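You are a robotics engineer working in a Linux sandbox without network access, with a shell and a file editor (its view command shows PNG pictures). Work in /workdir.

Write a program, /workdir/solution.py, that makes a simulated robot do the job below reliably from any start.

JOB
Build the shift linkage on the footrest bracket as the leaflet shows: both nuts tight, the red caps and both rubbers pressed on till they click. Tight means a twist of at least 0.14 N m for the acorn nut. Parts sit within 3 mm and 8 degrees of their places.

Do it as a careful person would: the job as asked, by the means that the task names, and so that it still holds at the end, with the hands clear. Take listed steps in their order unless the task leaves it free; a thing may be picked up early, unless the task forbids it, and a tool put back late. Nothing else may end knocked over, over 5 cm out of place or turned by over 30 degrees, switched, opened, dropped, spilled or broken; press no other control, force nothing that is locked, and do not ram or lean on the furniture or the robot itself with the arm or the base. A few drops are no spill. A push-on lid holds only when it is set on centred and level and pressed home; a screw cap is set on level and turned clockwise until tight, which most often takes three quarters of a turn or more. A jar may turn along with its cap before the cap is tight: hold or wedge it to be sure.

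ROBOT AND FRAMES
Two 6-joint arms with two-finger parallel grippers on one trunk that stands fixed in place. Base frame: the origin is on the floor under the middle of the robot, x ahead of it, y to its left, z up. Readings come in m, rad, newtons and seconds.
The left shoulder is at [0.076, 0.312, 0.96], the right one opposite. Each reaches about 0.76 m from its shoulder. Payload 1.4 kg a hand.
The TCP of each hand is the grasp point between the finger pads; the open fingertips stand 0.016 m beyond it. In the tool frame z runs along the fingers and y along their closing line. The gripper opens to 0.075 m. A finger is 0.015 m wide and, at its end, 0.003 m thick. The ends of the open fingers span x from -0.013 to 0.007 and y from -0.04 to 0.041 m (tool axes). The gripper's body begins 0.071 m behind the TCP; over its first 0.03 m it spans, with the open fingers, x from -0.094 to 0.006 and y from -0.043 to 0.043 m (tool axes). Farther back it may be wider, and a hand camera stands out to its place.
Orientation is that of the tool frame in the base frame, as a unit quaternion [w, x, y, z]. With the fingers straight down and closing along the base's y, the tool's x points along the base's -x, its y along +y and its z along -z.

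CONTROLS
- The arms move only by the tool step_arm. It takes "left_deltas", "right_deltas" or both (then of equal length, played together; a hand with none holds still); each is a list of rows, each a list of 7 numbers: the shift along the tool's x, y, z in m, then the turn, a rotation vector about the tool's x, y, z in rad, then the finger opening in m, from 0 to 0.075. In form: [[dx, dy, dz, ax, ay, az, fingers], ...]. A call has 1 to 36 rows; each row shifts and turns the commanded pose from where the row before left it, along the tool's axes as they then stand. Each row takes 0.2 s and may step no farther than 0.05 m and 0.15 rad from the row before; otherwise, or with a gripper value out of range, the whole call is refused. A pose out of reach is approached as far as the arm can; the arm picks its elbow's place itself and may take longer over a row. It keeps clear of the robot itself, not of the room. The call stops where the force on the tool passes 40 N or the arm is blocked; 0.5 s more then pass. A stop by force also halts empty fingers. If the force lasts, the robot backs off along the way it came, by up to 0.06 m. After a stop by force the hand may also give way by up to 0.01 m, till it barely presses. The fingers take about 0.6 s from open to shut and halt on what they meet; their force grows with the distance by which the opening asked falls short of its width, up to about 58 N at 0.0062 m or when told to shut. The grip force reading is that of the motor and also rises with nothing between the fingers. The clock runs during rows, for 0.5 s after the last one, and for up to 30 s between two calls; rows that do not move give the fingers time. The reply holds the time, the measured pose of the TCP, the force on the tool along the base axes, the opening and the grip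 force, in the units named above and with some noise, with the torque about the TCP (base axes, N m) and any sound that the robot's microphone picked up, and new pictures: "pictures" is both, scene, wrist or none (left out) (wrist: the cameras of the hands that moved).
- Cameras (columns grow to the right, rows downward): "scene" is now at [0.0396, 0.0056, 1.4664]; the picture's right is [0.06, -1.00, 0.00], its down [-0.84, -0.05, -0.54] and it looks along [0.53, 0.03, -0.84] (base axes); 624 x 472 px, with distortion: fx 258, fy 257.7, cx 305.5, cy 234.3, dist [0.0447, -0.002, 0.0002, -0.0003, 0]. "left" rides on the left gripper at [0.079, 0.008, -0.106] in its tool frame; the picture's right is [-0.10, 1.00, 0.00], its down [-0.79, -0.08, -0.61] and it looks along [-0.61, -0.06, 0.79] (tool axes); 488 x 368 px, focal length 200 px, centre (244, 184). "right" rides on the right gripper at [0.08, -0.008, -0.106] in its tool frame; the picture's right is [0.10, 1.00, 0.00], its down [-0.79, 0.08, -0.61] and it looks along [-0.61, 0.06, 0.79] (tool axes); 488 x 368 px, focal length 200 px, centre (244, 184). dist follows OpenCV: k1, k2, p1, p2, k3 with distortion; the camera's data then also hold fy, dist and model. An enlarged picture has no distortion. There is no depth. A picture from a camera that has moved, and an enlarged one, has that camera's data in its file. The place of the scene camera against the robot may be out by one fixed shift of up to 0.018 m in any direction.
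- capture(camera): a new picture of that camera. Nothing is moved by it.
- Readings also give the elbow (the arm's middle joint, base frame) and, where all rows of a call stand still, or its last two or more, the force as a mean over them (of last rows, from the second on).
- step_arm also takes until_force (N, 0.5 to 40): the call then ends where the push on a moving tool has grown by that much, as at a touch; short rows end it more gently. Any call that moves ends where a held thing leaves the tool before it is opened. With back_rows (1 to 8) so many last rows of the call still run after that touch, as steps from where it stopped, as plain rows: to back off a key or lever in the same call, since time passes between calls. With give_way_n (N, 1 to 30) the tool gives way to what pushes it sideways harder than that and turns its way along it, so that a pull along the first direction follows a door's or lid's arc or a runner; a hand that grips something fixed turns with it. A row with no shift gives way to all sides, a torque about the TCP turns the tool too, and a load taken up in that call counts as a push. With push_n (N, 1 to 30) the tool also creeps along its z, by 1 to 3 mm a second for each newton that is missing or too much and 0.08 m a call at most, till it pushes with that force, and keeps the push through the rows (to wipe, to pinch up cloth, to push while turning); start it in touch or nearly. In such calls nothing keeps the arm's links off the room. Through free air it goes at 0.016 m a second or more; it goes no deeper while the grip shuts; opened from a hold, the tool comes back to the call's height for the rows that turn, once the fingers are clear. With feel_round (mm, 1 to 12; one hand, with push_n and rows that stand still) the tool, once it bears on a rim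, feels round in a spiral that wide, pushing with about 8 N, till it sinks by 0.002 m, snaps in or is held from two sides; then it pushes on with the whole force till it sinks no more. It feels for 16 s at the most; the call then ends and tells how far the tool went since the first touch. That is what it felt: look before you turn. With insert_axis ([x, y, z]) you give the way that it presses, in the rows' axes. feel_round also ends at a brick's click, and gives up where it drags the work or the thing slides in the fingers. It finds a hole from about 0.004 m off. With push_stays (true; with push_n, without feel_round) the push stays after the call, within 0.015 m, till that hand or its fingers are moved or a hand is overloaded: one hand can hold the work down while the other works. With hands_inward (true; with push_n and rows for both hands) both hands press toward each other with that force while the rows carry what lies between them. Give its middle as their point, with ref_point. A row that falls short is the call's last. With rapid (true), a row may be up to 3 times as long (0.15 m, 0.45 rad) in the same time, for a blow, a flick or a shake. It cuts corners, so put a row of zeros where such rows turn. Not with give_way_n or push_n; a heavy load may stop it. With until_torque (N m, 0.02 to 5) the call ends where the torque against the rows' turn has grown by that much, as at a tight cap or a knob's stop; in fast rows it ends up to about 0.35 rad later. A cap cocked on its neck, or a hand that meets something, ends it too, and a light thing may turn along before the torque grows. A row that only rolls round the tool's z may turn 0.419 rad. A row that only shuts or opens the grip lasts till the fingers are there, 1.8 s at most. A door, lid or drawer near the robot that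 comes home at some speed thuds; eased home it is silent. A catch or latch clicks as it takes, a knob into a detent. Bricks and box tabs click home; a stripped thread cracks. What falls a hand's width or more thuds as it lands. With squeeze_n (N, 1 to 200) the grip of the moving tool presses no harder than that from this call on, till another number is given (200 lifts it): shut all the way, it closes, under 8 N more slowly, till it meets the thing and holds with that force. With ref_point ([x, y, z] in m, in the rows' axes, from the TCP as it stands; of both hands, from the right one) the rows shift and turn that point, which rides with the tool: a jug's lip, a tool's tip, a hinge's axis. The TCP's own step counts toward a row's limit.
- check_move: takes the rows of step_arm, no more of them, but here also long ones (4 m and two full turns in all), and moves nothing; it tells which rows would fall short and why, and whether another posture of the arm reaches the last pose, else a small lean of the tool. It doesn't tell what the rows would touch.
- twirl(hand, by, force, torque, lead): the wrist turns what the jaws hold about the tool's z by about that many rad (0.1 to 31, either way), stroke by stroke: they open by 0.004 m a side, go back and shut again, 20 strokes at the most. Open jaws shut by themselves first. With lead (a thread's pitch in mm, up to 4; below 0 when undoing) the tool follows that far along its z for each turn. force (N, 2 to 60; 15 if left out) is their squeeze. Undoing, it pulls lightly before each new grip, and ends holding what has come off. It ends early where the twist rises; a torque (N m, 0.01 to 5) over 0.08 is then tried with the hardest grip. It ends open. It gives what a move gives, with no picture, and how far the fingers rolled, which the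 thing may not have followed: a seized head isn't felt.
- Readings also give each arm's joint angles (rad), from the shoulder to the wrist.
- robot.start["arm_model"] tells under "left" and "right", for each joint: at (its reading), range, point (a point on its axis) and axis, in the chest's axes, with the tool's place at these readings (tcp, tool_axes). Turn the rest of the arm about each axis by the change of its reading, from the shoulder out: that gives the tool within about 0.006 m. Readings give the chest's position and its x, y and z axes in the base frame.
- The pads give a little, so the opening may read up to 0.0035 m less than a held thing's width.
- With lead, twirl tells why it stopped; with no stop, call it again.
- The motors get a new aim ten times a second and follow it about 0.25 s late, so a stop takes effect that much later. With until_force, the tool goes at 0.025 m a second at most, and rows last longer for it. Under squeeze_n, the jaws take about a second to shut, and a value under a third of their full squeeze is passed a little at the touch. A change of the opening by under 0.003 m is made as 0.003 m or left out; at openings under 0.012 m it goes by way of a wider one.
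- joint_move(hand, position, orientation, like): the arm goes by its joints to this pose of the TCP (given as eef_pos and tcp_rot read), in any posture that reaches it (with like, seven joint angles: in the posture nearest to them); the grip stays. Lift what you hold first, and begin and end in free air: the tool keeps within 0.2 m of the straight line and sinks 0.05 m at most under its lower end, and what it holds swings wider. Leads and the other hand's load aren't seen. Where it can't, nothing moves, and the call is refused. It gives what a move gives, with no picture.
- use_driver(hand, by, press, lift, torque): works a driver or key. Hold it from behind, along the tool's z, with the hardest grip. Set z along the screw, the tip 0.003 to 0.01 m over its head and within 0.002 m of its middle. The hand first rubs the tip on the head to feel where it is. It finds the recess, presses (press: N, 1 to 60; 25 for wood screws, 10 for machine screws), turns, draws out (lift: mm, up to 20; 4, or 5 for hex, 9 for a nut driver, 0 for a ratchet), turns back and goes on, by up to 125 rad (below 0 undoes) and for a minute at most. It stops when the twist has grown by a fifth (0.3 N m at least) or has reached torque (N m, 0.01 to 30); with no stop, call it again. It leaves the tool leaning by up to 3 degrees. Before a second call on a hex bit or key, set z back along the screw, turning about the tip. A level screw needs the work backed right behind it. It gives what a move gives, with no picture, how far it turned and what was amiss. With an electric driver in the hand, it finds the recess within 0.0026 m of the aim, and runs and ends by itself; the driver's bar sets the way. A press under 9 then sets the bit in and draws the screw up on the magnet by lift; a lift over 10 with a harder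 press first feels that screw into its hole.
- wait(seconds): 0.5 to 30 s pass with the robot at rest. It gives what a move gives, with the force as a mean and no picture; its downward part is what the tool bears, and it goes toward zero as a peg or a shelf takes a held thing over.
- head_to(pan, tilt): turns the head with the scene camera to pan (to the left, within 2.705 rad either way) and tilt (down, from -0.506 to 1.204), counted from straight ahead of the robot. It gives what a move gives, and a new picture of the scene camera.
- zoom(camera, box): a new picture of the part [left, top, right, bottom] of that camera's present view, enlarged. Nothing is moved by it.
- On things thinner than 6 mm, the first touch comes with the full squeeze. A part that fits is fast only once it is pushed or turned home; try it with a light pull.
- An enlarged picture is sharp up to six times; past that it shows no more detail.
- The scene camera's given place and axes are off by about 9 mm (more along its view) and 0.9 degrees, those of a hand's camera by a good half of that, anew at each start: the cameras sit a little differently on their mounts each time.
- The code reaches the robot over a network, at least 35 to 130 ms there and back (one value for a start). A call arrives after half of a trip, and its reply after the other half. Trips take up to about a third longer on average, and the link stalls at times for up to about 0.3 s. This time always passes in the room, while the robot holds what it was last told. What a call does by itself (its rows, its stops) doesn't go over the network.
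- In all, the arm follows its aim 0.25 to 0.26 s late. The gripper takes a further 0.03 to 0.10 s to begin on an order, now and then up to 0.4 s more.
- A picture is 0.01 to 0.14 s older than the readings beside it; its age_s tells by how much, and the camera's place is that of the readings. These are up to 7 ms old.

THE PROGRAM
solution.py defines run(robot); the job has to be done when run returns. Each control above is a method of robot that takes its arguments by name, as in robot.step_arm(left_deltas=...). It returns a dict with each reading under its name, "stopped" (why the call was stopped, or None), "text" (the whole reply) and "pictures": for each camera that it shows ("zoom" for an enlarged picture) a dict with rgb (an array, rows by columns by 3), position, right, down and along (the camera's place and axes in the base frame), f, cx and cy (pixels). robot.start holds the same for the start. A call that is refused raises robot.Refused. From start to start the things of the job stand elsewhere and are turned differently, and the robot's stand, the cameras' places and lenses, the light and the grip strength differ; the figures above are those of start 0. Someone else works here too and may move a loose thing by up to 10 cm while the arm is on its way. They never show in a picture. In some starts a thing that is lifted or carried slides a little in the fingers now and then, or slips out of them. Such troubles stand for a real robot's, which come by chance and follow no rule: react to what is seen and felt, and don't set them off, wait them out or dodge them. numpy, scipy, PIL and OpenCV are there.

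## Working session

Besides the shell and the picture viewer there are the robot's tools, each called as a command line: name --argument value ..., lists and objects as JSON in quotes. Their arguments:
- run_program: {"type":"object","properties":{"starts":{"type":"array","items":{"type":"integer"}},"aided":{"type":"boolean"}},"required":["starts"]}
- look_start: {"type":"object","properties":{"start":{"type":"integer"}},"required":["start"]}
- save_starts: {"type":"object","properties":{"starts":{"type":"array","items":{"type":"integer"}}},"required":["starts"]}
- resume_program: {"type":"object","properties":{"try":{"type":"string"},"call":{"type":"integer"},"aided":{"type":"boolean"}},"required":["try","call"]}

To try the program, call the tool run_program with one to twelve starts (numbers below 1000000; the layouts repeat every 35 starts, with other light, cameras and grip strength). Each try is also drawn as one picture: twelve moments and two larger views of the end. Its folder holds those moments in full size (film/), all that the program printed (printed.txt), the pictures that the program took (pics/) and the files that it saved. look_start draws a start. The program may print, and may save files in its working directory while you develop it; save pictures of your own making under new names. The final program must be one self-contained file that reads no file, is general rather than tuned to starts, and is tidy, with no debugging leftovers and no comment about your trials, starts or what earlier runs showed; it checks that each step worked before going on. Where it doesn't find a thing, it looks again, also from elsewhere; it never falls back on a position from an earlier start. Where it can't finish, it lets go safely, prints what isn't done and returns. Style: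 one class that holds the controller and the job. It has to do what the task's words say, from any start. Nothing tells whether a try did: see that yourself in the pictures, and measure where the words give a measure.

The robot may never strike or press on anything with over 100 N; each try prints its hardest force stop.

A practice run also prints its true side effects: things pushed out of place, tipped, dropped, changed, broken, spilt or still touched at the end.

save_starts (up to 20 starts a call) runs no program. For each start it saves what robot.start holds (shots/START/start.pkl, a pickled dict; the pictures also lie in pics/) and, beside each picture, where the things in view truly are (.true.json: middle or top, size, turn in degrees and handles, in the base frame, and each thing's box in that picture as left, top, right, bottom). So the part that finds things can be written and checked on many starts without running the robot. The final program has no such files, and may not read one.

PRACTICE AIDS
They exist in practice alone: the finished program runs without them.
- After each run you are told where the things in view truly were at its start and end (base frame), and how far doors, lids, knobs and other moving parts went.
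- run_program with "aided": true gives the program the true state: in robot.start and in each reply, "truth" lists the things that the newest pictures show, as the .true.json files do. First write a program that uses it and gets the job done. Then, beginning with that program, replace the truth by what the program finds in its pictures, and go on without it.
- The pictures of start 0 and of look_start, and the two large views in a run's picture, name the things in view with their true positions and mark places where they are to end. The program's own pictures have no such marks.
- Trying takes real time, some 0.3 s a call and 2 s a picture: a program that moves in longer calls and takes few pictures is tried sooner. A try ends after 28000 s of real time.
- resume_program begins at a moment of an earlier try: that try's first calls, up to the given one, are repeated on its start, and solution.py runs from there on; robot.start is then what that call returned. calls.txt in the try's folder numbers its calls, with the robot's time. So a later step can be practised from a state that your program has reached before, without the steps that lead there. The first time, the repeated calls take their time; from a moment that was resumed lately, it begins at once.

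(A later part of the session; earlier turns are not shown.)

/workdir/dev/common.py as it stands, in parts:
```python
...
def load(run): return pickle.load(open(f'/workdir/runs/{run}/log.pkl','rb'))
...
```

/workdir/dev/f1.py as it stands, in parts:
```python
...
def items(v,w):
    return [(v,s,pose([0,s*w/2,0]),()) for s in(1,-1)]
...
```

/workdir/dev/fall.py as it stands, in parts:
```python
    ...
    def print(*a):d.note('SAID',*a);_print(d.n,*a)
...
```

run_program --starts '[1,2,3,5,7,10,11,14]' --aided true

```text
start 1: the program ran to its end; ended at 399 s after 371 calls; force stops 0; side effects: none; picture: runs/051_start1/film.png
truly, at the start (base frame, m): pivot bushing middle [0.385, 0.429, 0.748], turned 31.0 degrees; shift lever middle [0.462, 0.321, 0.768], turned -105.0 degrees; thrust washer middle [0.34, 0.335, 0.759], turned -90.0 degrees; shift arm middle [0.438, -0.101, 0.76], turned 99.0 degrees; shift rod middle [0.535, 0.07, 0.764], turned -90.0 degrees; acorn nut middle [0.421, 0.25, 0.753], turned 61.0 degrees; acorn nut middle [0.354, -0.307, 0.749], turned 111.0 degrees; rod retaining cap middle [0.54, 0.25, 0.751], turned -90.0 degrees; rod retaining cap middle [0.446, -0.184, 0.751], turned 149.0 degrees; small toe rubber middle [0.61, -0.109, 0.75], turned -8.0 degrees; large foot peg rubber middle [0.48, -0.228, 0.76], turned 95.0 degrees; footrest bracket middle [0.415, 0.08, 0.797], turned -90.0 degrees; blue job tray middle [0.44, 0.08, 0.746], turned -90.0 degrees; washer rest middle [0.34, 0.335, 0.751], turned -90.0 degrees; adjuster nut middle [0.386, -0.38, 0.752], turned -90.0 degrees; rod rest middle [0.535, 0.07, 0.752], turned -90.0 degrees
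truly, at the end (base frame, m): pivot bushing middle [0.391, 0.277, 0.752], turned 120.0 degrees; shift lever middle [0.462, 0.322, 0.768], turned -106.0 degrees; thrust washer middle [0.366, 0.248, 0.745], turned -75.0 degrees; shift arm middle [0.435, -0.076, 0.76], turned 82.0 degrees; shift rod middle [0.535, 0.07, 0.764], turned -90.0 degrees; acorn nut middle [0.324, 0.168, 0.753], turned -119.0 degrees; acorn nut middle [0.354, -0.307, 0.749], turned 111.0 degrees; rod retaining cap middle [0.54, 0.25, 0.751], turned -90.0 degrees; rod retaining cap middle [0.446, -0.184, 0.751], turned 149.0 degrees; small toe rubber middle [0.61, -0.109, 0.75], turned -8.0 degrees; large foot peg rubber middle [0.48, -0.228, 0.76], turned 95.0 degrees; lock spring middle [0.387, -0.46, 0.756], turned -90.0 degrees; adjuster nut middle [0.386, -0.38, 0.752], turned -90.0 degrees; washer rest middle [0.34, 0.335, 0.751], turned -90.0 degrees; release parts board middle [0.423, -0.45, 0.75], turned -90.0 degrees; outer release ramp middle [0.443, -0.505, 0.752], turned -90.0 degrees
101 101 nut true [-97.0 138.0 9.0]t90 [-61.0 -387.0 5.0]t0 seen [-61.0 -387.1 5.4]t0m1.43 [-97.2 137.7 9.4]t91m1.32
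182 182 nut true [-91.0 88.0 9.0]t0 [-61.0 -387.0 5.0]t0 seen [-91.1 88.4 9.4]t0m1.71 [-61.0 -387.2 5.4]t0m1.44
220 220 bushing true [29.0 228.0 13.0]t95 seen [29.8 229.3 12.9]t112m1.00
295 295 bushing true [-24.0 197.0 8.0]t0 seen [-24.0 197.5 7.8]t0m1.85
333 333 arm true [20.0 -156.0 16.0]t0 seen [19.8 -156.3 16.1]t0m1.61
371 371 washer true [-49.0 168.0 1.0]t0 seen [-48.9 168.6 1.4]t0m1.68
599s real 121s cpu

start 2: the program ran to its end; ended at 692 s after 726 calls; force stops 0; side effects: none; picture: runs/051_start2/film.png
truly, at the start (base frame, m): pivot bushing middle [0.41, 0.48, 0.748], turned 34.0 degrees; shift lever middle [0.512, 0.371, 0.768], turned -105.0 degrees; thrust washer middle [0.39, 0.385, 0.759], turned -90.0 degrees; shift arm middle [0.46, -0.073, 0.76], turned -131.0 degrees; shift rod middle [0.585, 0.12, 0.764], turned -90.0 degrees; acorn nut middle [0.453, 0.299, 0.753], turned 12.0 degrees; acorn nut middle [0.562, -0.264, 0.749], turned 126.0 degrees; rod retaining cap middle [0.628, 0.307, 0.751], turned -15.0 degrees; rod retaining cap middle [0.561, -0.186, 0.751], turned -73.0 degrees; small toe rubber middle [0.53, -0.089, 0.754], turned 40.0 degrees; large foot peg rubber middle [0.613, -0.129, 0.76], turned -2.0 degrees; lock spring middle [0.437, -0.41, 0.756], turned -90.0 degrees; adjuster nut middle [0.436, -0.33, 0.752], turned -90.0 degrees; release parts board middle [0.473, -0.4, 0.75], turned -90.0 degrees; outer release ramp middle [0.493, -0.455, 0.752], turned -90.0 degrees; inner release ramp middle [0.497, -0.356, 0.752], turned 65.0 degrees
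truly, at the end (base frame, m): pivot bushing middle [0.515, 0.319, 0.752], turned 115.0 degrees; shift lever middle [0.513, 0.372, 0.768], turned -106.0 degrees; thrust washer middle [0.431, 0.331, 0.745], turned -75.0 degrees; shift arm middle [0.46, -0.073, 0.76], turned -132.0 degrees; shift rod middle [0.586, 0.12, 0.764], turned -91.0 degrees; acorn nut middle [0.45, 0.381, 0.753], turned -82.0 degrees; acorn nut middle [0.562, -0.264, 0.749], turned 126.0 degrees; rod retaining cap middle [0.38, 0.323, 0.751], turned -107.0 degrees; rod retaining cap middle [0.561, -0.186, 0.751], turned -73.0 degrees; small toe rubber middle [0.53, -0.089, 0.754], turned 40.0 degrees; large foot peg rubber middle [0.613, -0.129, 0.76], turned -2.0 degrees; washer rest middle [0.39, 0.385, 0.751], turned -90.0 degrees; lock spring middle [0.437, -0.41, 0.756], turned -90.0 degrees; adjuster nut middle [0.436, -0.33, 0.752], turned -90.0 degrees; outer release ramp middle [0.493, -0.455, 0.752], turned -90.0 degrees; release parts board middle [0.473, -0.4, 0.75], turned -90.0 degrees
88 88 nut true [-15.0 252.0 9.0]t90 [97.0 -394.0 5.0]t0 seen [97.1 -393.6 5.4]t0m1.39 [-14.8 251.4 9.9]t91m1.17
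88 88 nut no grip brings the nut to its place
96 96 nut true [-15.0 252.0 9.0]t90 [97.0 -394.0 5.0]t0 seen [97.1 -393.5 5.4]t0m1.35 [-16.9 251.0 9.4]t0m0.96
143 143 washer true [-34.0 201.0 1.0]t0 seen [-34.4 200.9 1.4]t0m1.55
185 185 cap true [110.0 85.0 7.0]t180 [96.0 -316.0 7.0]t0 seen [96.4 -315.5 6.9]t0m1.92 [110.8 85.7 6.8]t179m1.91
271 271 cap true [-84.0 76.0 7.0]t88 [96.0 -316.0 7.0]t0 seen [96.4 -315.5 6.9]t0m1.93 [-85.3 73.4 7.6]t92m1.78
363 363 cap true [-87.0 77.0 7.0]t180 [96.0 -316.0 7.0]t0 seen [96.4 -315.5 6.9]t0m1.93 [-86.8 76.4 7.1]t178m1.87
425 425 cap true [-88.0 194.0 7.0]t88 [96.0 -316.0 7.0]t0 seen [96.4 -315.5 6.9]t0m1.92 [-90.3 195.0 7.5]t94m1.58
493 493 cap true [-85.0 192.0 7.0]t180 [96.0 -316.0 7.0]t0 seen [96.4 -315.5 6.9]t0m1.93 [-85.0 192.5 7.0]t179m1.91
546 546 cap true [-89.0 192.0 7.0]t88 [96.0 -316.0 7.0]t0 seen [96.4 -315.5 6.9]t0m1.92 [-90.4 192.7 7.8]t96m1.55
654 654 bushing true [-27.0 278.0 13.0]t28 seen [-27.2 277.8 13.5]t27m1.65
726 726 bushing true [50.0 189.0 8.0]t0 seen [50.4 189.5 7.8]t0m1.85
1088s real 189s cpu

start 3: the program ran to its end; ended at 584 s after 633 calls; force stops 0; side effects: none; picture: runs/051_start3/film.png
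truly, at the start (base frame, m): pivot bushing middle [0.38, 0.39, 0.752], turned -152.0 degrees; shift lever middle [0.533, 0.316, 0.768], turned -176.0 degrees; thrust washer middle [0.39, 0.335, 0.759], turned -90.0 degrees; shift arm middle [0.599, -0.133, 0.76], turned 180.0 degrees; shift rod middle [0.585, 0.07, 0.764], turned -90.0 degrees; acorn nut middle [0.434, 0.247, 0.753], turned -19.0 degrees; acorn nut middle [0.576, -0.227, 0.753], turned 144.0 degrees; rod retaining cap middle [0.627, 0.343, 0.751], turned -151.0 degrees; rod retaining cap middle [0.519, -0.185, 0.751], turned 166.0 degrees; small toe rubber middle [0.49, -0.09, 0.754], turned -126.0 degrees; large foot peg rubber middle [0.396, -0.315, 0.756], turned -83.0 degrees; footrest bracket middle [0.465, 0.08, 0.797], turned -90.0 degrees; blue job tray middle [0.49, 0.08, 0.746], turned -90.0 degrees; washer rest middle [0.39, 0.335, 0.751], turned -90.0 degrees; adjuster nut middle [0.436, -0.38, 0.752], turned -90.0 degrees; rod rest middle [0.585, 0.07, 0.752], turned -90.0 degrees
truly, at the end (base frame, m): pivot bushing middle [0.444, 0.348, 0.752], turned 125.0 degrees; shift lever middle [0.533, 0.316, 0.768], turned -176.0 degrees; thrust washer middle [0.4, 0.231, 0.745], turned -31.0 degrees; shift arm middle [0.598, -0.124, 0.76], turned -180.0 degrees; shift rod middle [0.585, 0.07, 0.764], turned -90.0 degrees; acorn nut middle [0.434, 0.246, 0.753], turned -19.0 degrees; acorn nut middle [0.584, -0.172, 0.753], turned 109.0 degrees; rod retaining cap middle [0.377, 0.274, 0.751], turned 147.0 degrees; rod retaining cap middle [0.519, -0.185, 0.751], turned 166.0 degrees; small toe rubber middle [0.49, -0.09, 0.754], turned -126.0 degrees; large foot peg rubber middle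 [0.396, -0.315, 0.756], turned -83.0 degrees; lock spring middle [0.437, -0.46, 0.756], turned -90.0 degrees; washer rest middle [0.39, 0.335, 0.751], turned -90.0 degrees; adjuster nut middle [0.436, -0.38, 0.752], turned -90.0 degrees; release parts board middle [0.473, -0.45, 0.75], turned -90.0 degrees; outer release ramp middle [0.493, -0.505, 0.752], turned -90.0 degrees
116 116 nut true [-31.0 167.0 9.0]t0 [122.0 -268.0 9.0]t90 seen [122.2 -269.1 9.6]t92m1.38 [-30.7 167.6 9.4]t0m1.36
167 167 nut the fingers did not shut on the nut
176 176 nut true [-31.0 167.0 9.0]t0 [119.0 -252.0 9.0]t90 seen [119.3 -253.2 9.5]t92m1.48 [-30.7 167.6 9.4]t0m1.35
176 176 nut no grip brings the nut to its place
184 184 nut true [-31.0 167.0 9.0]t0 [119.0 -252.0 9.0]t90 seen [-30.7 167.6 9.5]t0m1.36 [124.0 -251.9 9.4]t0m1.29
230 230 bushing true [45.0 246.0 11.0]t112 seen [45.0 246.3 11.6]t111m1.14
307 307 bushing true [-21.0 268.0 8.0]t0 seen [-21.2 269.0 7.8]t0m1.80
357 357 cap true [93.0 183.0 7.0]t88 [54.0 -265.0 7.0]t0 seen [54.4 -266.2 6.9]t0m1.91 [91.4 182.9 7.8]t93m1.81
434 434 cap true [-19.0 198.0 7.0]t180 [54.0 -265.0 7.0]t0 seen [-18.9 198.4 7.0]t179m1.95 [54.4 -266.2 6.9]t0m1.90
523 523 cap true [-15.0 194.0 7.0]t88 [54.0 -265.0 7.0]t0 seen [-15.0 194.3 7.8]t89m1.93 [54.4 -266.2 6.9]t0m1.89
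595 595 cap true [-88.0 194.0 7.0]t0 [54.0 -265.0 7.0]t0 seen [-87.4 195.0 6.9]t0m1.98 [54.4 -266.2 6.9]t0m1.91
633 633 washer true [-65.0 151.0 1.0]t0 seen [-64.9 151.1 1.4]t0m1.68
938s real 166s cpu

start 5: the program ran to its end; ended at 326 s after 311 calls; force stops 0; side effects: none; picture: runs/051_start5/film.png
truly, at the start (base frame, m): pivot bushing middle [0.409, 0.476, 0.748], turned 2.0 degrees; shift lever middle [0.462, 0.371, 0.768], turned -105.0 degrees; thrust washer middle [0.34, 0.385, 0.759], turned -90.0 degrees; shift arm middle [0.333, -0.084, 0.76], turned 102.0 degrees; shift rod middle [0.535, 0.12, 0.764], turned -90.0 degrees; acorn nut middle [0.4, 0.32, 0.753], turned -90.0 degrees; acorn nut middle [0.55, -0.111, 0.753], turned -20.0 degrees; rod retaining cap middle [0.571, 0.356, 0.751], turned 1.0 degrees; rod retaining cap middle [0.322, -0.17, 0.751], turned -105.0 degrees; small toe rubber middle [0.47, -0.054, 0.754], turned -82.0 degrees; large foot peg rubber middle [0.557, -0.242, 0.756], turned 90.0 degrees; washer rest middle [0.34, 0.385, 0.751], turned -90.0 degrees; footrest bracket middle [0.415, 0.13, 0.797], turned -90.0 degrees; adjuster nut middle [0.386, -0.33, 0.752], turned -90.0 degrees; blue job tray middle [0.44, 0.13, 0.746], turned -90.0 degrees; inner release ramp middle [0.447, -0.356, 0.752], turned 65.0 degrees
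truly, at the end (base frame, m): pivot bushing middle [0.463, 0.413, 0.752], turned 35.0 degrees; shift lever middle [0.462, 0.371, 0.768], turned -105.0 degrees; thrust washer middle [0.368, 0.331, 0.745], turned -75.0 degrees; shift arm middle [0.333, -0.084, 0.76], turned 102.0 degrees; shift rod middle [0.535, 0.12, 0.764], turned -90.0 degrees; acorn nut middle [0.344, 0.338, 0.753], turned -50.0 degrees; acorn nut middle [0.55, -0.111, 0.753], turned -20.0 degrees; rod retaining cap middle [0.395, 0.323, 0.751], turned 67.0 degrees; rod retaining cap middle [0.322, -0.17, 0.751], turned -105.0 degrees; small toe rubber middle [0.47, -0.054, 0.754], turned -82.0 degrees; large foot peg rubber middle [0.557, -0.242, 0.756], turned 90.0 degrees; washer rest middle [0.34, 0.385, 0.751], turned -90.0 degrees; lock spring middle [0.387, -0.41, 0.756], turned -90.0 degrees; outer release ramp middle [0.443, -0.455, 0.752], turned -90.0 degrees; release parts board middle [0.423, -0.4, 0.75], turned -90.0 degrees; adjuster nut middle [0.386, -0.33, 0.752], turned -90.0 degrees
104 104 nut true [-71.0 208.0 9.0]t0 [135.0 -241.0 9.0]t0 seen [-71.7 208.4 9.4]t0m1.53 [135.3 -240.8 9.4]t0m1.48
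147 147 bushing true [48.0 283.0 8.0]t0 seen [48.5 284.0 7.8]t0m1.46
191 191 cap true [126.0 156.0 7.0]t88 [-93.0 -300.0 7.0]t0 seen [-93.0 -299.9 6.9]t0m1.98 [124.0 155.3 7.9]t94m1.95
198 198 cap the cap is not where it was seen
207 207 cap true [156.0 100.0 7.0]t88 [-93.0 -300.0 7.0]t0 seen [-92.9 -299.9 6.9]t0m1.98 [157.2 100.5 7.6]t89m1.89
273 273 cap true [-20.0 193.0 7.0]t0 [-93.0 -300.0 7.0]t0 seen [-92.9 -299.9 6.9]t0m1.99 [-20.3 193.3 6.9]t0m1.98
311 311 washer true [-47.0 201.0 1.0]t0 seen [-47.5 201.3 1.4]t0m1.54
506s real 95s cpu

start 7: the program ran to its end; ended at 454 s after 439 calls; force stops 0; side effects: none; picture: runs/051_start7/film.png
truly, at the start (base frame, m): pivot bushing middle [0.34, 0.27, 0.752], turned -90.0 degrees; shift lever middle [0.49, 0.349, 0.768], turned -96.0 degrees; thrust washer middle [0.34, 0.335, 0.759], turned -90.0 degrees; shift arm middle [0.353, -0.128, 0.76], turned -65.0 degrees; shift rod middle [0.535, 0.07, 0.764], turned -90.0 degrees; acorn nut middle [0.416, 0.253, 0.753], turned -90.0 degrees; acorn nut middle [0.433, -0.297, 0.749], turned 165.0 degrees; rod retaining cap middle [0.525, 0.242, 0.751], turned -63.0 degrees; rod retaining cap middle [0.343, -0.269, 0.747], turned 175.0 degrees; small toe rubber middle [0.428, -0.102, 0.754], turned 13.0 degrees; large foot peg rubber middle [0.524, -0.205, 0.76], turned 62.0 degrees; footrest bracket middle [0.415, 0.08, 0.797], turned -90.0 degrees; blue job tray middle [0.44, 0.08, 0.746], turned -90.0 degrees; washer rest middle [0.34, 0.335, 0.751], turned -90.0 degrees; rod rest middle [0.535, 0.07, 0.752], turned -90.0 degrees; adjuster nut middle [0.386, -0.38, 0.752], turned -90.0 degrees
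truly, at the end (base frame, m): pivot bushing middle [0.322, 0.286, 0.752], turned 118.0 degrees; shift lever middle [0.49, 0.349, 0.768], turned -96.0 degrees; thrust washer middle [0.367, 0.247, 0.745], turned -75.0 degrees; shift arm middle [0.456, -0.116, 0.76], turned 168.0 degrees; shift rod middle [0.535, 0.07, 0.764], turned -90.0 degrees; acorn nut middle [0.393, 0.343, 0.753], turned 153.0 degrees; acorn nut middle [0.433, -0.297, 0.749], turned 165.0 degrees; rod retaining cap middle [0.525, 0.242, 0.751], turned -63.0 degrees; rod retaining cap middle [0.343, -0.269, 0.747], turned 175.0 degrees; small toe rubber middle [0.428, -0.102, 0.754], turned 13.0 degrees; large foot peg rubber middle [0.524, -0.205, 0.76], turned 62.0 degrees; lock spring middle [0.387, -0.46, 0.756], turned -90.0 degrees; washer rest middle [0.34, 0.335, 0.751], turned -90.0 degrees; adjuster nut middle [0.386, -0.38, 0.752], turned -90.0 degrees; release parts board middle [0.423, -0.45, 0.75], turned -90.0 degrees; outer release ramp middle [0.443, -0.505, 0.752], turned -90.0 degrees
105 105 nut true [41.0 180.0 9.0]t90 [18.0 -377.0 5.0]t0 seen [18.1 -378.2 5.4]t0m1.32 [41.2 180.1 9.5]t91m1.29
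209 209 nut true [-22.0 263.0 9.0]t0 [18.0 -377.0 5.0]t0 seen [-21.8 264.1 9.4]t0m1.46 [18.4 -377.9 5.4]t0m1.30
251 251 bushing true [-90.0 127.0 11.0]t112 seen [-90.5 127.2 11.4]t112m1.52
303 303 bushing true [-93.0 206.0 8.0]t0 seen [-93.5 206.4 7.9]t0m1.78
341 341 arm true [-61.0 -149.0 13.0]t90 seen [-62.3 -149.1 13.7]t90m1.56
401 401 arm true [41.0 -196.0 16.0]t0 seen [41.2 -196.9 16.2]t0m1.61
439 439 washer true [-48.0 167.0 1.0]t0 seen [-48.8 167.5 1.4]t0m1.68
741s real 142s cpu

start 10: the program ran to its end; ended at 497 s after 548 calls; force stops 0; side effects: none; picture: runs/051_start10/film.png
truly, at the start (base frame, m): pivot bushing middle [0.496, 0.425, 0.748], turned 123.0 degrees; shift lever middle [0.512, 0.321, 0.768], turned -105.0 degrees; thrust washer middle [0.39, 0.335, 0.759], turned -90.0 degrees; shift arm middle [0.384, -0.112, 0.76], turned -98.0 degrees; shift rod middle [0.585, 0.07, 0.764], turned -90.0 degrees; acorn nut middle [0.426, 0.243, 0.753], turned -101.0 degrees; acorn nut middle [0.423, -0.316, 0.749], turned 74.0 degrees; rod retaining cap middle [0.614, 0.332, 0.751], turned 25.0 degrees; rod retaining cap middle [0.432, -0.166, 0.751], turned -95.0 degrees; small toe rubber middle [0.513, -0.151, 0.754], turned 126.0 degrees; large foot peg rubber middle [0.568, -0.188, 0.76], turned -177.0 degrees; footrest bracket middle [0.465, 0.08, 0.797], turned -90.0 degrees; washer rest middle [0.39, 0.335, 0.751], turned -90.0 degrees; blue job tray middle [0.49, 0.08, 0.746], turned -90.0 degrees; lock spring middle [0.437, -0.46, 0.756], turned -90.0 degrees; adjuster nut middle [0.436, -0.38, 0.752], turned -90.0 degrees
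truly, at the end (base frame, m): pivot bushing middle [0.515, 0.269, 0.752], turned 147.0 degrees; shift lever middle [0.512, 0.321, 0.768], turned -105.0 degrees; thrust washer middle [0.419, 0.286, 0.745], turned -71.0 degrees; shift arm middle [0.384, -0.112, 0.76], turned -98.0 degrees; shift rod middle [0.585, 0.07, 0.764], turned -90.0 degrees; acorn nut middle [0.434, 0.268, 0.753], turned 125.0 degrees; acorn nut middle [0.423, -0.316, 0.749], turned 74.0 degrees; rod retaining cap middle [0.614, 0.332, 0.751], turned 25.0 degrees; rod retaining cap middle [0.442, -0.19, 0.751], turned -165.0 degrees; small toe rubber middle [0.513, -0.151, 0.754], turned 126.0 degrees; large foot peg rubber middle [0.568, -0.188, 0.76], turned -177.0 degrees; lock spring middle [0.437, -0.46, 0.756], turned -90.0 degrees; washer rest middle [0.39, 0.335, 0.751], turned -90.0 degrees; adjuster nut middle [0.436, -0.38, 0.752], turned -90.0 degrees; release parts board middle [0.473, -0.45, 0.75], turned -90.0 degrees; outer release ramp middle [0.493, -0.505, 0.752], turned -90.0 degrees
117 117 nut true [-47.0 171.0 9.0]t90 [-42.0 -396.0 5.0]t0 seen [-46.8 171.9 9.5]t91m1.44 [-42.0 -397.9 5.4]t0m1.43
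210 210 nut true [-11.0 189.0 9.0]t90 [-42.0 -396.0 5.0]t0 seen [-10.5 189.3 9.8]t89m1.43 [-42.0 -397.9 5.4]t0m1.43
284 284 nut true [-31.0 189.0 9.0]t0 [-42.0 -396.0 5.0]t0 seen [-31.0 189.4 9.5]t0m1.51 [-41.9 -397.9 5.4]t0m1.42
322 322 bushing true [44.0 222.0 14.0]t29 seen [44.5 222.8 13.5]t29m1.27
380 380 bushing true [50.0 189.0 8.0]t0 seen [49.9 190.1 7.8]t0m1.84
421 421 cap true [149.0 252.0 7.0]t0 [-21.0 -185.0 7.0]t90 seen [150.0 252.9 6.9]t0m1.97 [-20.8 -185.8 7.6]t91m1.66
506 506 cap true [149.0 252.0 7.0]t0 [-23.0 -270.0 7.0]t0 seen [-22.8 -271.3 6.9]t0m1.97 [150.0 252.9 6.9]t0m1.97
548 548 washer true [-46.0 206.0 1.0]t0 seen [-46.2 206.2 1.4]t0m1.61
828s real 137s cpu

start 11: the program ran to its end; ended at 671 s after 654 calls; force stops 1, the hardest at 52 N; side effects: none; picture: runs/051_start11/film.png
truly, at the start (base frame, m): pivot bushing middle [0.531, 0.378, 0.752], turned -177.0 degrees; shift lever middle [0.505, 0.477, 0.768], turned 104.0 degrees; thrust washer middle [0.39, 0.435, 0.759], turned -90.0 degrees; shift arm middle [0.477, -0.061, 0.76], turned -50.0 degrees; shift rod middle [0.585, 0.17, 0.764], turned -90.0 degrees; acorn nut middle [0.473, 0.348, 0.753], turned -172.0 degrees; acorn nut middle [0.595, -0.071, 0.753], turned -51.0 degrees; rod retaining cap middle [0.617, 0.405, 0.751], turned 38.0 degrees; rod retaining cap middle [0.614, -0.116, 0.751], turned 135.0 degrees; small toe rubber middle [0.583, 0.008, 0.754], turned 87.0 degrees; large foot peg rubber middle [0.412, -0.214, 0.756], turned 102.0 degrees; lock spring middle [0.437, -0.36, 0.756], turned -90.0 degrees; washer rest middle [0.39, 0.435, 0.751], turned -90.0 degrees; adjuster nut middle [0.436, -0.28, 0.752], turned -90.0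 degrees; outer release ramp middle [0.493, -0.405, 0.752], turned -90.0 degrees; release parts board middle [0.473, -0.35, 0.75], turned -90.0 degrees
truly, at the end (base frame, m): pivot bushing middle [0.372, 0.375, 0.752], turned 116.0 degrees; shift lever middle [0.505, 0.477, 0.768], turned 104.0 degrees; thrust washer middle [0.36, 0.427, 0.751], turned -3.0 degrees; shift arm middle [0.511, -0.02, 0.76], turned 5.0 degrees; shift rod middle [0.585, 0.17, 0.764], turned -90.0 degrees; acorn nut middle [0.439, 0.371, 0.753], turned -61.0 degrees; acorn nut middle [0.595, -0.071, 0.753], turned -51.0 degrees; rod retaining cap middle [0.617, 0.405, 0.751], turned 38.0 degrees; rod retaining cap middle [0.439, -0.017, 0.751], turned -160.0 degrees; small toe rubber middle [0.583, 0.008, 0.754], turned 87.0 degrees; large foot peg rubber middle [0.412, -0.214, 0.756], turned 102.0 degrees; washer rest middle [0.382, 0.445, 0.751], turned -101.0 degrees; lock spring middle [0.437, -0.36, 0.756], turned -90.0 degrees; outer release ramp middle [0.493, -0.405, 0.752], turned -90.0 degrees; release parts board middle [0.473, -0.35, 0.75], turned -90.0 degrees; adjuster nut middle [0.436, -0.28, 0.752], turned -90.0 degrees
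95 95 nut true [-66.0 216.0 9.0]t90 [130.0 -251.0 9.0]t0 seen [130.6 -252.4 9.4]t0m1.39 [-66.7 217.0 9.7]t91m1.25
194 194 nut true [-12.0 187.0 9.0]t90 [130.0 -251.0 9.0]t0 seen [-12.4 187.1 9.5]t91m1.46 [130.5 -252.4 9.4]t0m1.39
238 238 nut the hand does not get to the nut
248 248 nut true [-12.0 187.0 9.0]t90 [130.0 -251.0 9.0]t0 seen [-12.2 187.3 9.4]t91m1.45 [130.6 -252.3 9.4]t0m1.40
321 321 nut true [-26.0 190.0 9.0]t0 [130.0 -251.0 9.0]t0 seen [-26.5 191.1 9.5]t0m1.47 [130.6 -252.3 9.4]t0m1.41
366 366 bushing true [-46.0 239.0 11.0]t112 seen [-48.0 238.2 13.0]t112m1.50
428 428 bushing true [-93.0 195.0 8.0]t0 seen [-93.3 196.1 7.9]t0m1.83
470 470 cap true [152.0 225.0 7.0]t0 [121.0 -234.0 7.0]t88 seen [152.9 225.8 6.9]t0m1.95 [121.6 -235.3 7.5]t89m1.42
534 534 cap true [152.0 225.0 7.0]t0 [-26.0 -197.0 7.0]t0 seen [-26.4 -198.3 6.9]t0m1.97 [153.0 225.8 6.9]t0m1.95
584 584 arm true [4.0 -163.0 19.0]t90 seen [0.9 -163.5 22.9]t89m1.22
654 654 arm true [46.0 -200.0 16.0]t0 seen [46.2 -200.5 16.5]t0m1.63
1022s real 194s cpu

start 14: the program ran to its end; ended at 578 s after 585 calls; force stops 0; side effects: none; picture: runs/051_start14/film.png
truly, at the start (base frame, m): pivot bushing middle [0.321, 0.287, 0.748], turned 18.0 degrees; shift lever middle [0.507, 0.377, 0.768], turned -70.0 degrees; thrust washer middle [0.39, 0.335, 0.759], turned -90.0 degrees; shift arm middle [0.479, -0.139, 0.76], turned -92.0 degrees; shift rod middle [0.585, 0.07, 0.764], turned -90.0 degrees; acorn nut middle [0.513, 0.246, 0.753], turned 177.0 degrees; acorn nut middle [0.444, -0.289, 0.749], turned -16.0 degrees; rod retaining cap middle [0.626, 0.248, 0.751], turned -168.0 degrees; rod retaining cap middle [0.435, -0.187, 0.751], turned -128.0 degrees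; small toe rubber middle [0.57, -0.11, 0.765], turned -90.0 degrees; large foot peg rubber middle [0.574, -0.213, 0.76], turned -96.0 degrees; washer rest middle [0.39, 0.335, 0.751], turned -90.0 degrees; footrest bracket middle [0.465, 0.08, 0.797], turned -90.0 degrees; blue job tray middle [0.49, 0.08, 0.746], turned -90.0 degrees; lock spring middle [0.437, -0.46, 0.756], turned -90.0 degrees; adjuster nut middle [0.436, -0.38, 0.752], turned -90.0 degrees
truly, at the end (base frame, m): pivot bushing middle [0.381, 0.272, 0.752], turned -16.0 degrees; shift lever middle [0.507, 0.377, 0.768], turned -70.0 degrees; thrust washer middle [0.39, 0.335, 0.759], turned -90.0 degrees; shift arm middle [0.504, -0.119, 0.76], turned 10.0 degrees; shift rod middle [0.585, 0.07, 0.764], turned -90.0 degrees; acorn nut middle [0.623, 0.233, 0.754], turned 127.0 degrees; acorn nut middle [0.444, -0.289, 0.749], turned -16.0 degrees; rod retaining cap middle [0.626, 0.25, 0.751], turned -170.0 degrees; rod retaining cap middle [0.379, -0.002, 0.751], turned -67.0 degrees; small toe rubber middle [0.57, -0.11, 0.765], turned -90.0 degrees; large foot peg rubber middle [0.574, -0.213, 0.76], turned -96.0 degrees; lock spring middle [0.437, -0.46, 0.756], turned -90.0 degrees; washer rest middle [0.39, 0.335, 0.751], turned -90.0 degrees; adjuster nut middle [0.436, -0.38, 0.752], turned -90.0 degrees; release parts board middle [0.473, -0.45, 0.75], turned -90.0 degrees; outer release ramp middle [0.493, -0.505, 0.752], turned -90.0 degrees
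106 106 nut true [158.0 153.0 10.0]t124 [-21.0 -369.0 5.0]t0 seen [-21.1 -370.7 5.4]t0m1.44 [158.8 153.2 9.7]t123m1.19
106 106 nut no grip brings the nut to its place
114 114 nut true [158.0 153.0 10.0]t124 [-21.0 -369.0 5.0]t0 seen [-21.0 -370.7 5.4]t0m1.45 [158.1 153.1 10.4]t86m1.09
114 114 nut no grip brings the nut to its place
122 122 nut true [158.0 153.0 10.0]t124 [-21.0 -369.0 5.0]t0 seen [-21.0 -370.7 5.4]t0m1.45 [160.6 154.2 10.2]t89m0.97
122 122 nut no grip brings the nut to its place
130 130 nut true [158.0 153.0 10.0]t124 [-21.0 -369.0 5.0]t0 seen [-21.0 -370.7 5.4]t0m1.44 [160.7 154.5 9.4]t0m0.97
168 168 cap true [161.0 169.0 7.0]t0 [-12.0 -145.0 7.0]t180 seen [-11.4 -145.2 6.9]t180m1.90 [161.9 170.1 6.8]t0m1.55
255 255 cap true [-81.0 -75.0 7.0]t180 [161.0 170.0 7.0]t0 seen [-81.0 -75.7 7.2]t178m1.88 [161.9 170.2 6.8]t0m1.53
326 326 cap true [-87.0 -88.0 7.0]t88 [161.0 169.0 7.0]t0 seen [-87.2 -88.4 8.1]t86m1.63 [161.9 170.2 6.8]t0m1.53
386 386 cap true [-86.0 -82.0 7.0]t0 [161.0 170.0 7.0]t0 seen [-86.2 -82.4 6.9]t0m1.93 [161.9 170.2 6.8]t0m1.55
431 431 arm true [38.0 -245.0 13.0]t90 seen [37.8 -245.7 13.5]t89m1.61
478 478 arm true [39.0 -199.0 16.0]t0 seen [39.2 -200.1 16.1]t0m1.64
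519 519 bushing true [-136.0 135.0 10.0]t34 seen [-137.0 135.2 10.3]t32m1.72
585 585 bushing true [-84.0 192.0 8.0]t0 seen [-84.1 192.7 7.9]t0m1.83
910s real 180s cpu
```

```bash
cd /workdir; rm -rf runs/051*/pics; export OMP_NUM_THREADS=1; grep -n "stopped\|PICK\|SAID\|TRUTH" runs/051_start11/log.txt | cut -c1-260; python3 - <<'EOF'
import pickle
for r in ('2','3','14'):print(r,[(k,v[0]) for k,v in pickle.load(open(f'/workdir/runs/051_start{r}/checks.pkl','rb')).items() if k[:3] in('cap','nut')])
EOF
```

```text
6:  20 TRUTH
32:  54 TRUTH
33:  54 PICK nut left cost 0.26 direct from [8.1 168.5 -0.0] z [-1.4 -1.1 -9.8] x [-7.8 -6.1 1.7] place z [7.7 5.5 -3.2] x [-5.2 2.7 -8.1] open 34
61:  95 TRUTH nut[-66.0 216.0 9.0]t90
63:  95 SAID 95 nut true [-66.0 216.0 9.0]t90 [130.0 -251.0 9.0]t0 seen [130.6 -252.4 9.4]t0m1.39 [-66.7 217.0 9.7]t91m1.25
64:  95 PICK nut left cost 1.0 relay from [-57.8 220.2 9.9] z [0.0 -0.0 -10.0] x [3.4 -9.4 -0.0] place z [6.3 -0.0 -7.8] x [0.0 10.0 -0.0] open 34.015336377020944
138: 194 TRUTH nut[-12.0 187.0 9.0]t90
140: 194 SAID 194 nut true [-12.0 187.0 9.0]t90 [130.0 -251.0 9.0]t0 seen [-12.4 187.1 9.5]t91m1.46 [130.5 -252.4 9.4]t0m1.39
141: 194 PICK nut left cost 0.68 relay from [-21.8 187.4 9.7] z [-3.4 0.1 -9.4] x [-9.4 0.3 3.4] place z [7.1 0.0 -7.1] x [-7.1 -0.0 -7.1] open 36.0
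163: 222 step l 3 cmd [2.4 -2.6 -1.7] at [8.4 193.0 20.8] F [3.5 0.8 -0.1] T [ 0.02  0.03 -0.02] w 36.3/0  stopped in row 3 (left hand): the force on the tool passed its limit at 52 N (the readings are from after the stop); the commanded pose is now the measur
178: 238 SAID 238 nut the hand does not get to the nut
184: 248 TRUTH nut[-12.0 187.0 9.0]t90
186: 248 SAID 248 nut true [-12.0 187.0 9.0]t90 [130.0 -251.0 9.0]t0 seen [-12.2 187.3 9.4]t91m1.45 [130.6 -252.3 9.4]t0m1.40
187: 248 PICK nut left cost 0.66 relay from [-21.6 187.6 9.5] z [-3.4 0.1 -9.4] x [-9.4 0.2 3.4] place z [7.1 0.0 -7.1] x [-7.1 -0.0 -7.1] open 36.0
240: 321 TRUTH
242: 321 SAID 321 nut true [-26.0 190.0 9.0]t0 [130.0 -251.0 9.0]t0 seen [-26.5 191.1 9.5]t0m1.47 [130.6 -252.3 9.4]t0m1.41
245: 329 TRUTH
246: 329 PICK bushing left cost 0.73 direct from [66.9 198.9 -0.9] z [7.1 0.0 -7.1] x [-7.1 0.0 -7.1] place z [4.7 -8.1 -3.4] x [1.7 -3.0 9.4] open 32.6
271: 366 TRUTH bus[-46.0 239.0 11.0]t112
273: 366 SAID 366 bushing true [-46.0 239.0 11.0]t112 seen [-48.0 238.2 13.0]t112m1.50
274: 366 PICK bushing left cost 1.77 relay from [-45.8 245.2 15.9] z [-1.4 3.9 -9.1] x [2.9 8.9 3.4] place z [6.6 -3.8 -6.5] x [-5.6 3.2 -7.6] open 42.7
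319: 428 TRUTH was[-105.0 247.0 7.0]t28
321: 428 SAID 428 bushing true [-93.0 195.0 8.0]t0 seen [-93.3 196.1 7.9]t0m1.83
324: 436 TRUTH was[-105.0 247.0 7.0]t28
325: 436 PICK cap right cost 0.42 direct from [150.0 -297.6 -0.2] z [5.9 1.6 -7.9] x [-7.6 -2.0 -6.2] place z [6.2 3.9 -6.8] x [-7.9 3.1 -5.3] open 29.9
349: 470 TRUTH was[-105.0 247.0 7.0]t28 cap[121.0 -234.0 7.0]t88
351: 470 SAID 470 cap true [152.0 225.0 7.0]t0 [121.0 -234.0 7.0]t88 seen [152.9 225.8 6.9]t0m1.95 [121.6 -235.3 7.5]t89m1.42
352: 470 PICK cap right cost 1.86 relay from [120.5 -228.5 7.3] z [1.4 5.3 -8.4] x [2.7 -8.3 -4.8] place z [3.1 -1.8 -9.4] x [8.1 -4.7 3.5] open 22.9
397: 534 TRUTH was[-105.0 247.0 7.0]t28
399: 534 SAID 534 cap true [152.0 225.0 7.0]t0 [-26.0 -197.0 7.0]t0 seen [-26.4 -198.3 6.9]t0m1.97 [153.0 225.8 6.9]t0m1.95
402: 542 TRUTH was[-105.0 247.0 7.0]t28
403: 542 PICK arm right cost 0.12 direct from [26.7 -230.4 -0.7] z [3.4 -0.0 -9.4] x [-9.4 0.0 -3.4] place z [2.6 2.8 -9.2] x [-7.2 6.9 0.1] open 46.7
434: 584 TRUTH was[-105.0 247.0 7.0]t28 arm[4.0 -163.0 19.0]t90y212
436: 584 SAID 584 arm true [4.0 -163.0 19.0]t90 seen [0.9 -163.5 22.9]t89m1.22
437: 584 PICK arm left cost 1.28 relay from [23.6 -173.1 23.5] z [3.1 1.5 -9.4] x [8.5 4.1 3.4] place z [8.4 0.0 -5.5] x [-5.5 0.0 -8.4] open 20.7
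487: 654 TRUTH was[-105.0 247.0 7.0]t28
489: 654 SAID 654 arm true [46.0 -200.0 16.0]t0 seen [46.2 -200.5 16.5]t0m1.63
2 [('nut0', 80), ('nut1', 88), ('cap0', 177), ('cap1', 263), ('cap2', 355), ('cap3', 417), ('cap4', 485), ('cap5', 538)]
3 [('nut0', 108), ('nut1', 168), ('nut2', 176), ('cap0', 349), ('cap1', 426), ('cap2', 515), ('cap3', 587)]
14 [('nut0', 98), ('nut1', 106), ('nut2', 114), ('nut3', 122), ('cap0', 160), ('cap1', 247), ('cap2', 318), ('cap3', 378)]
```

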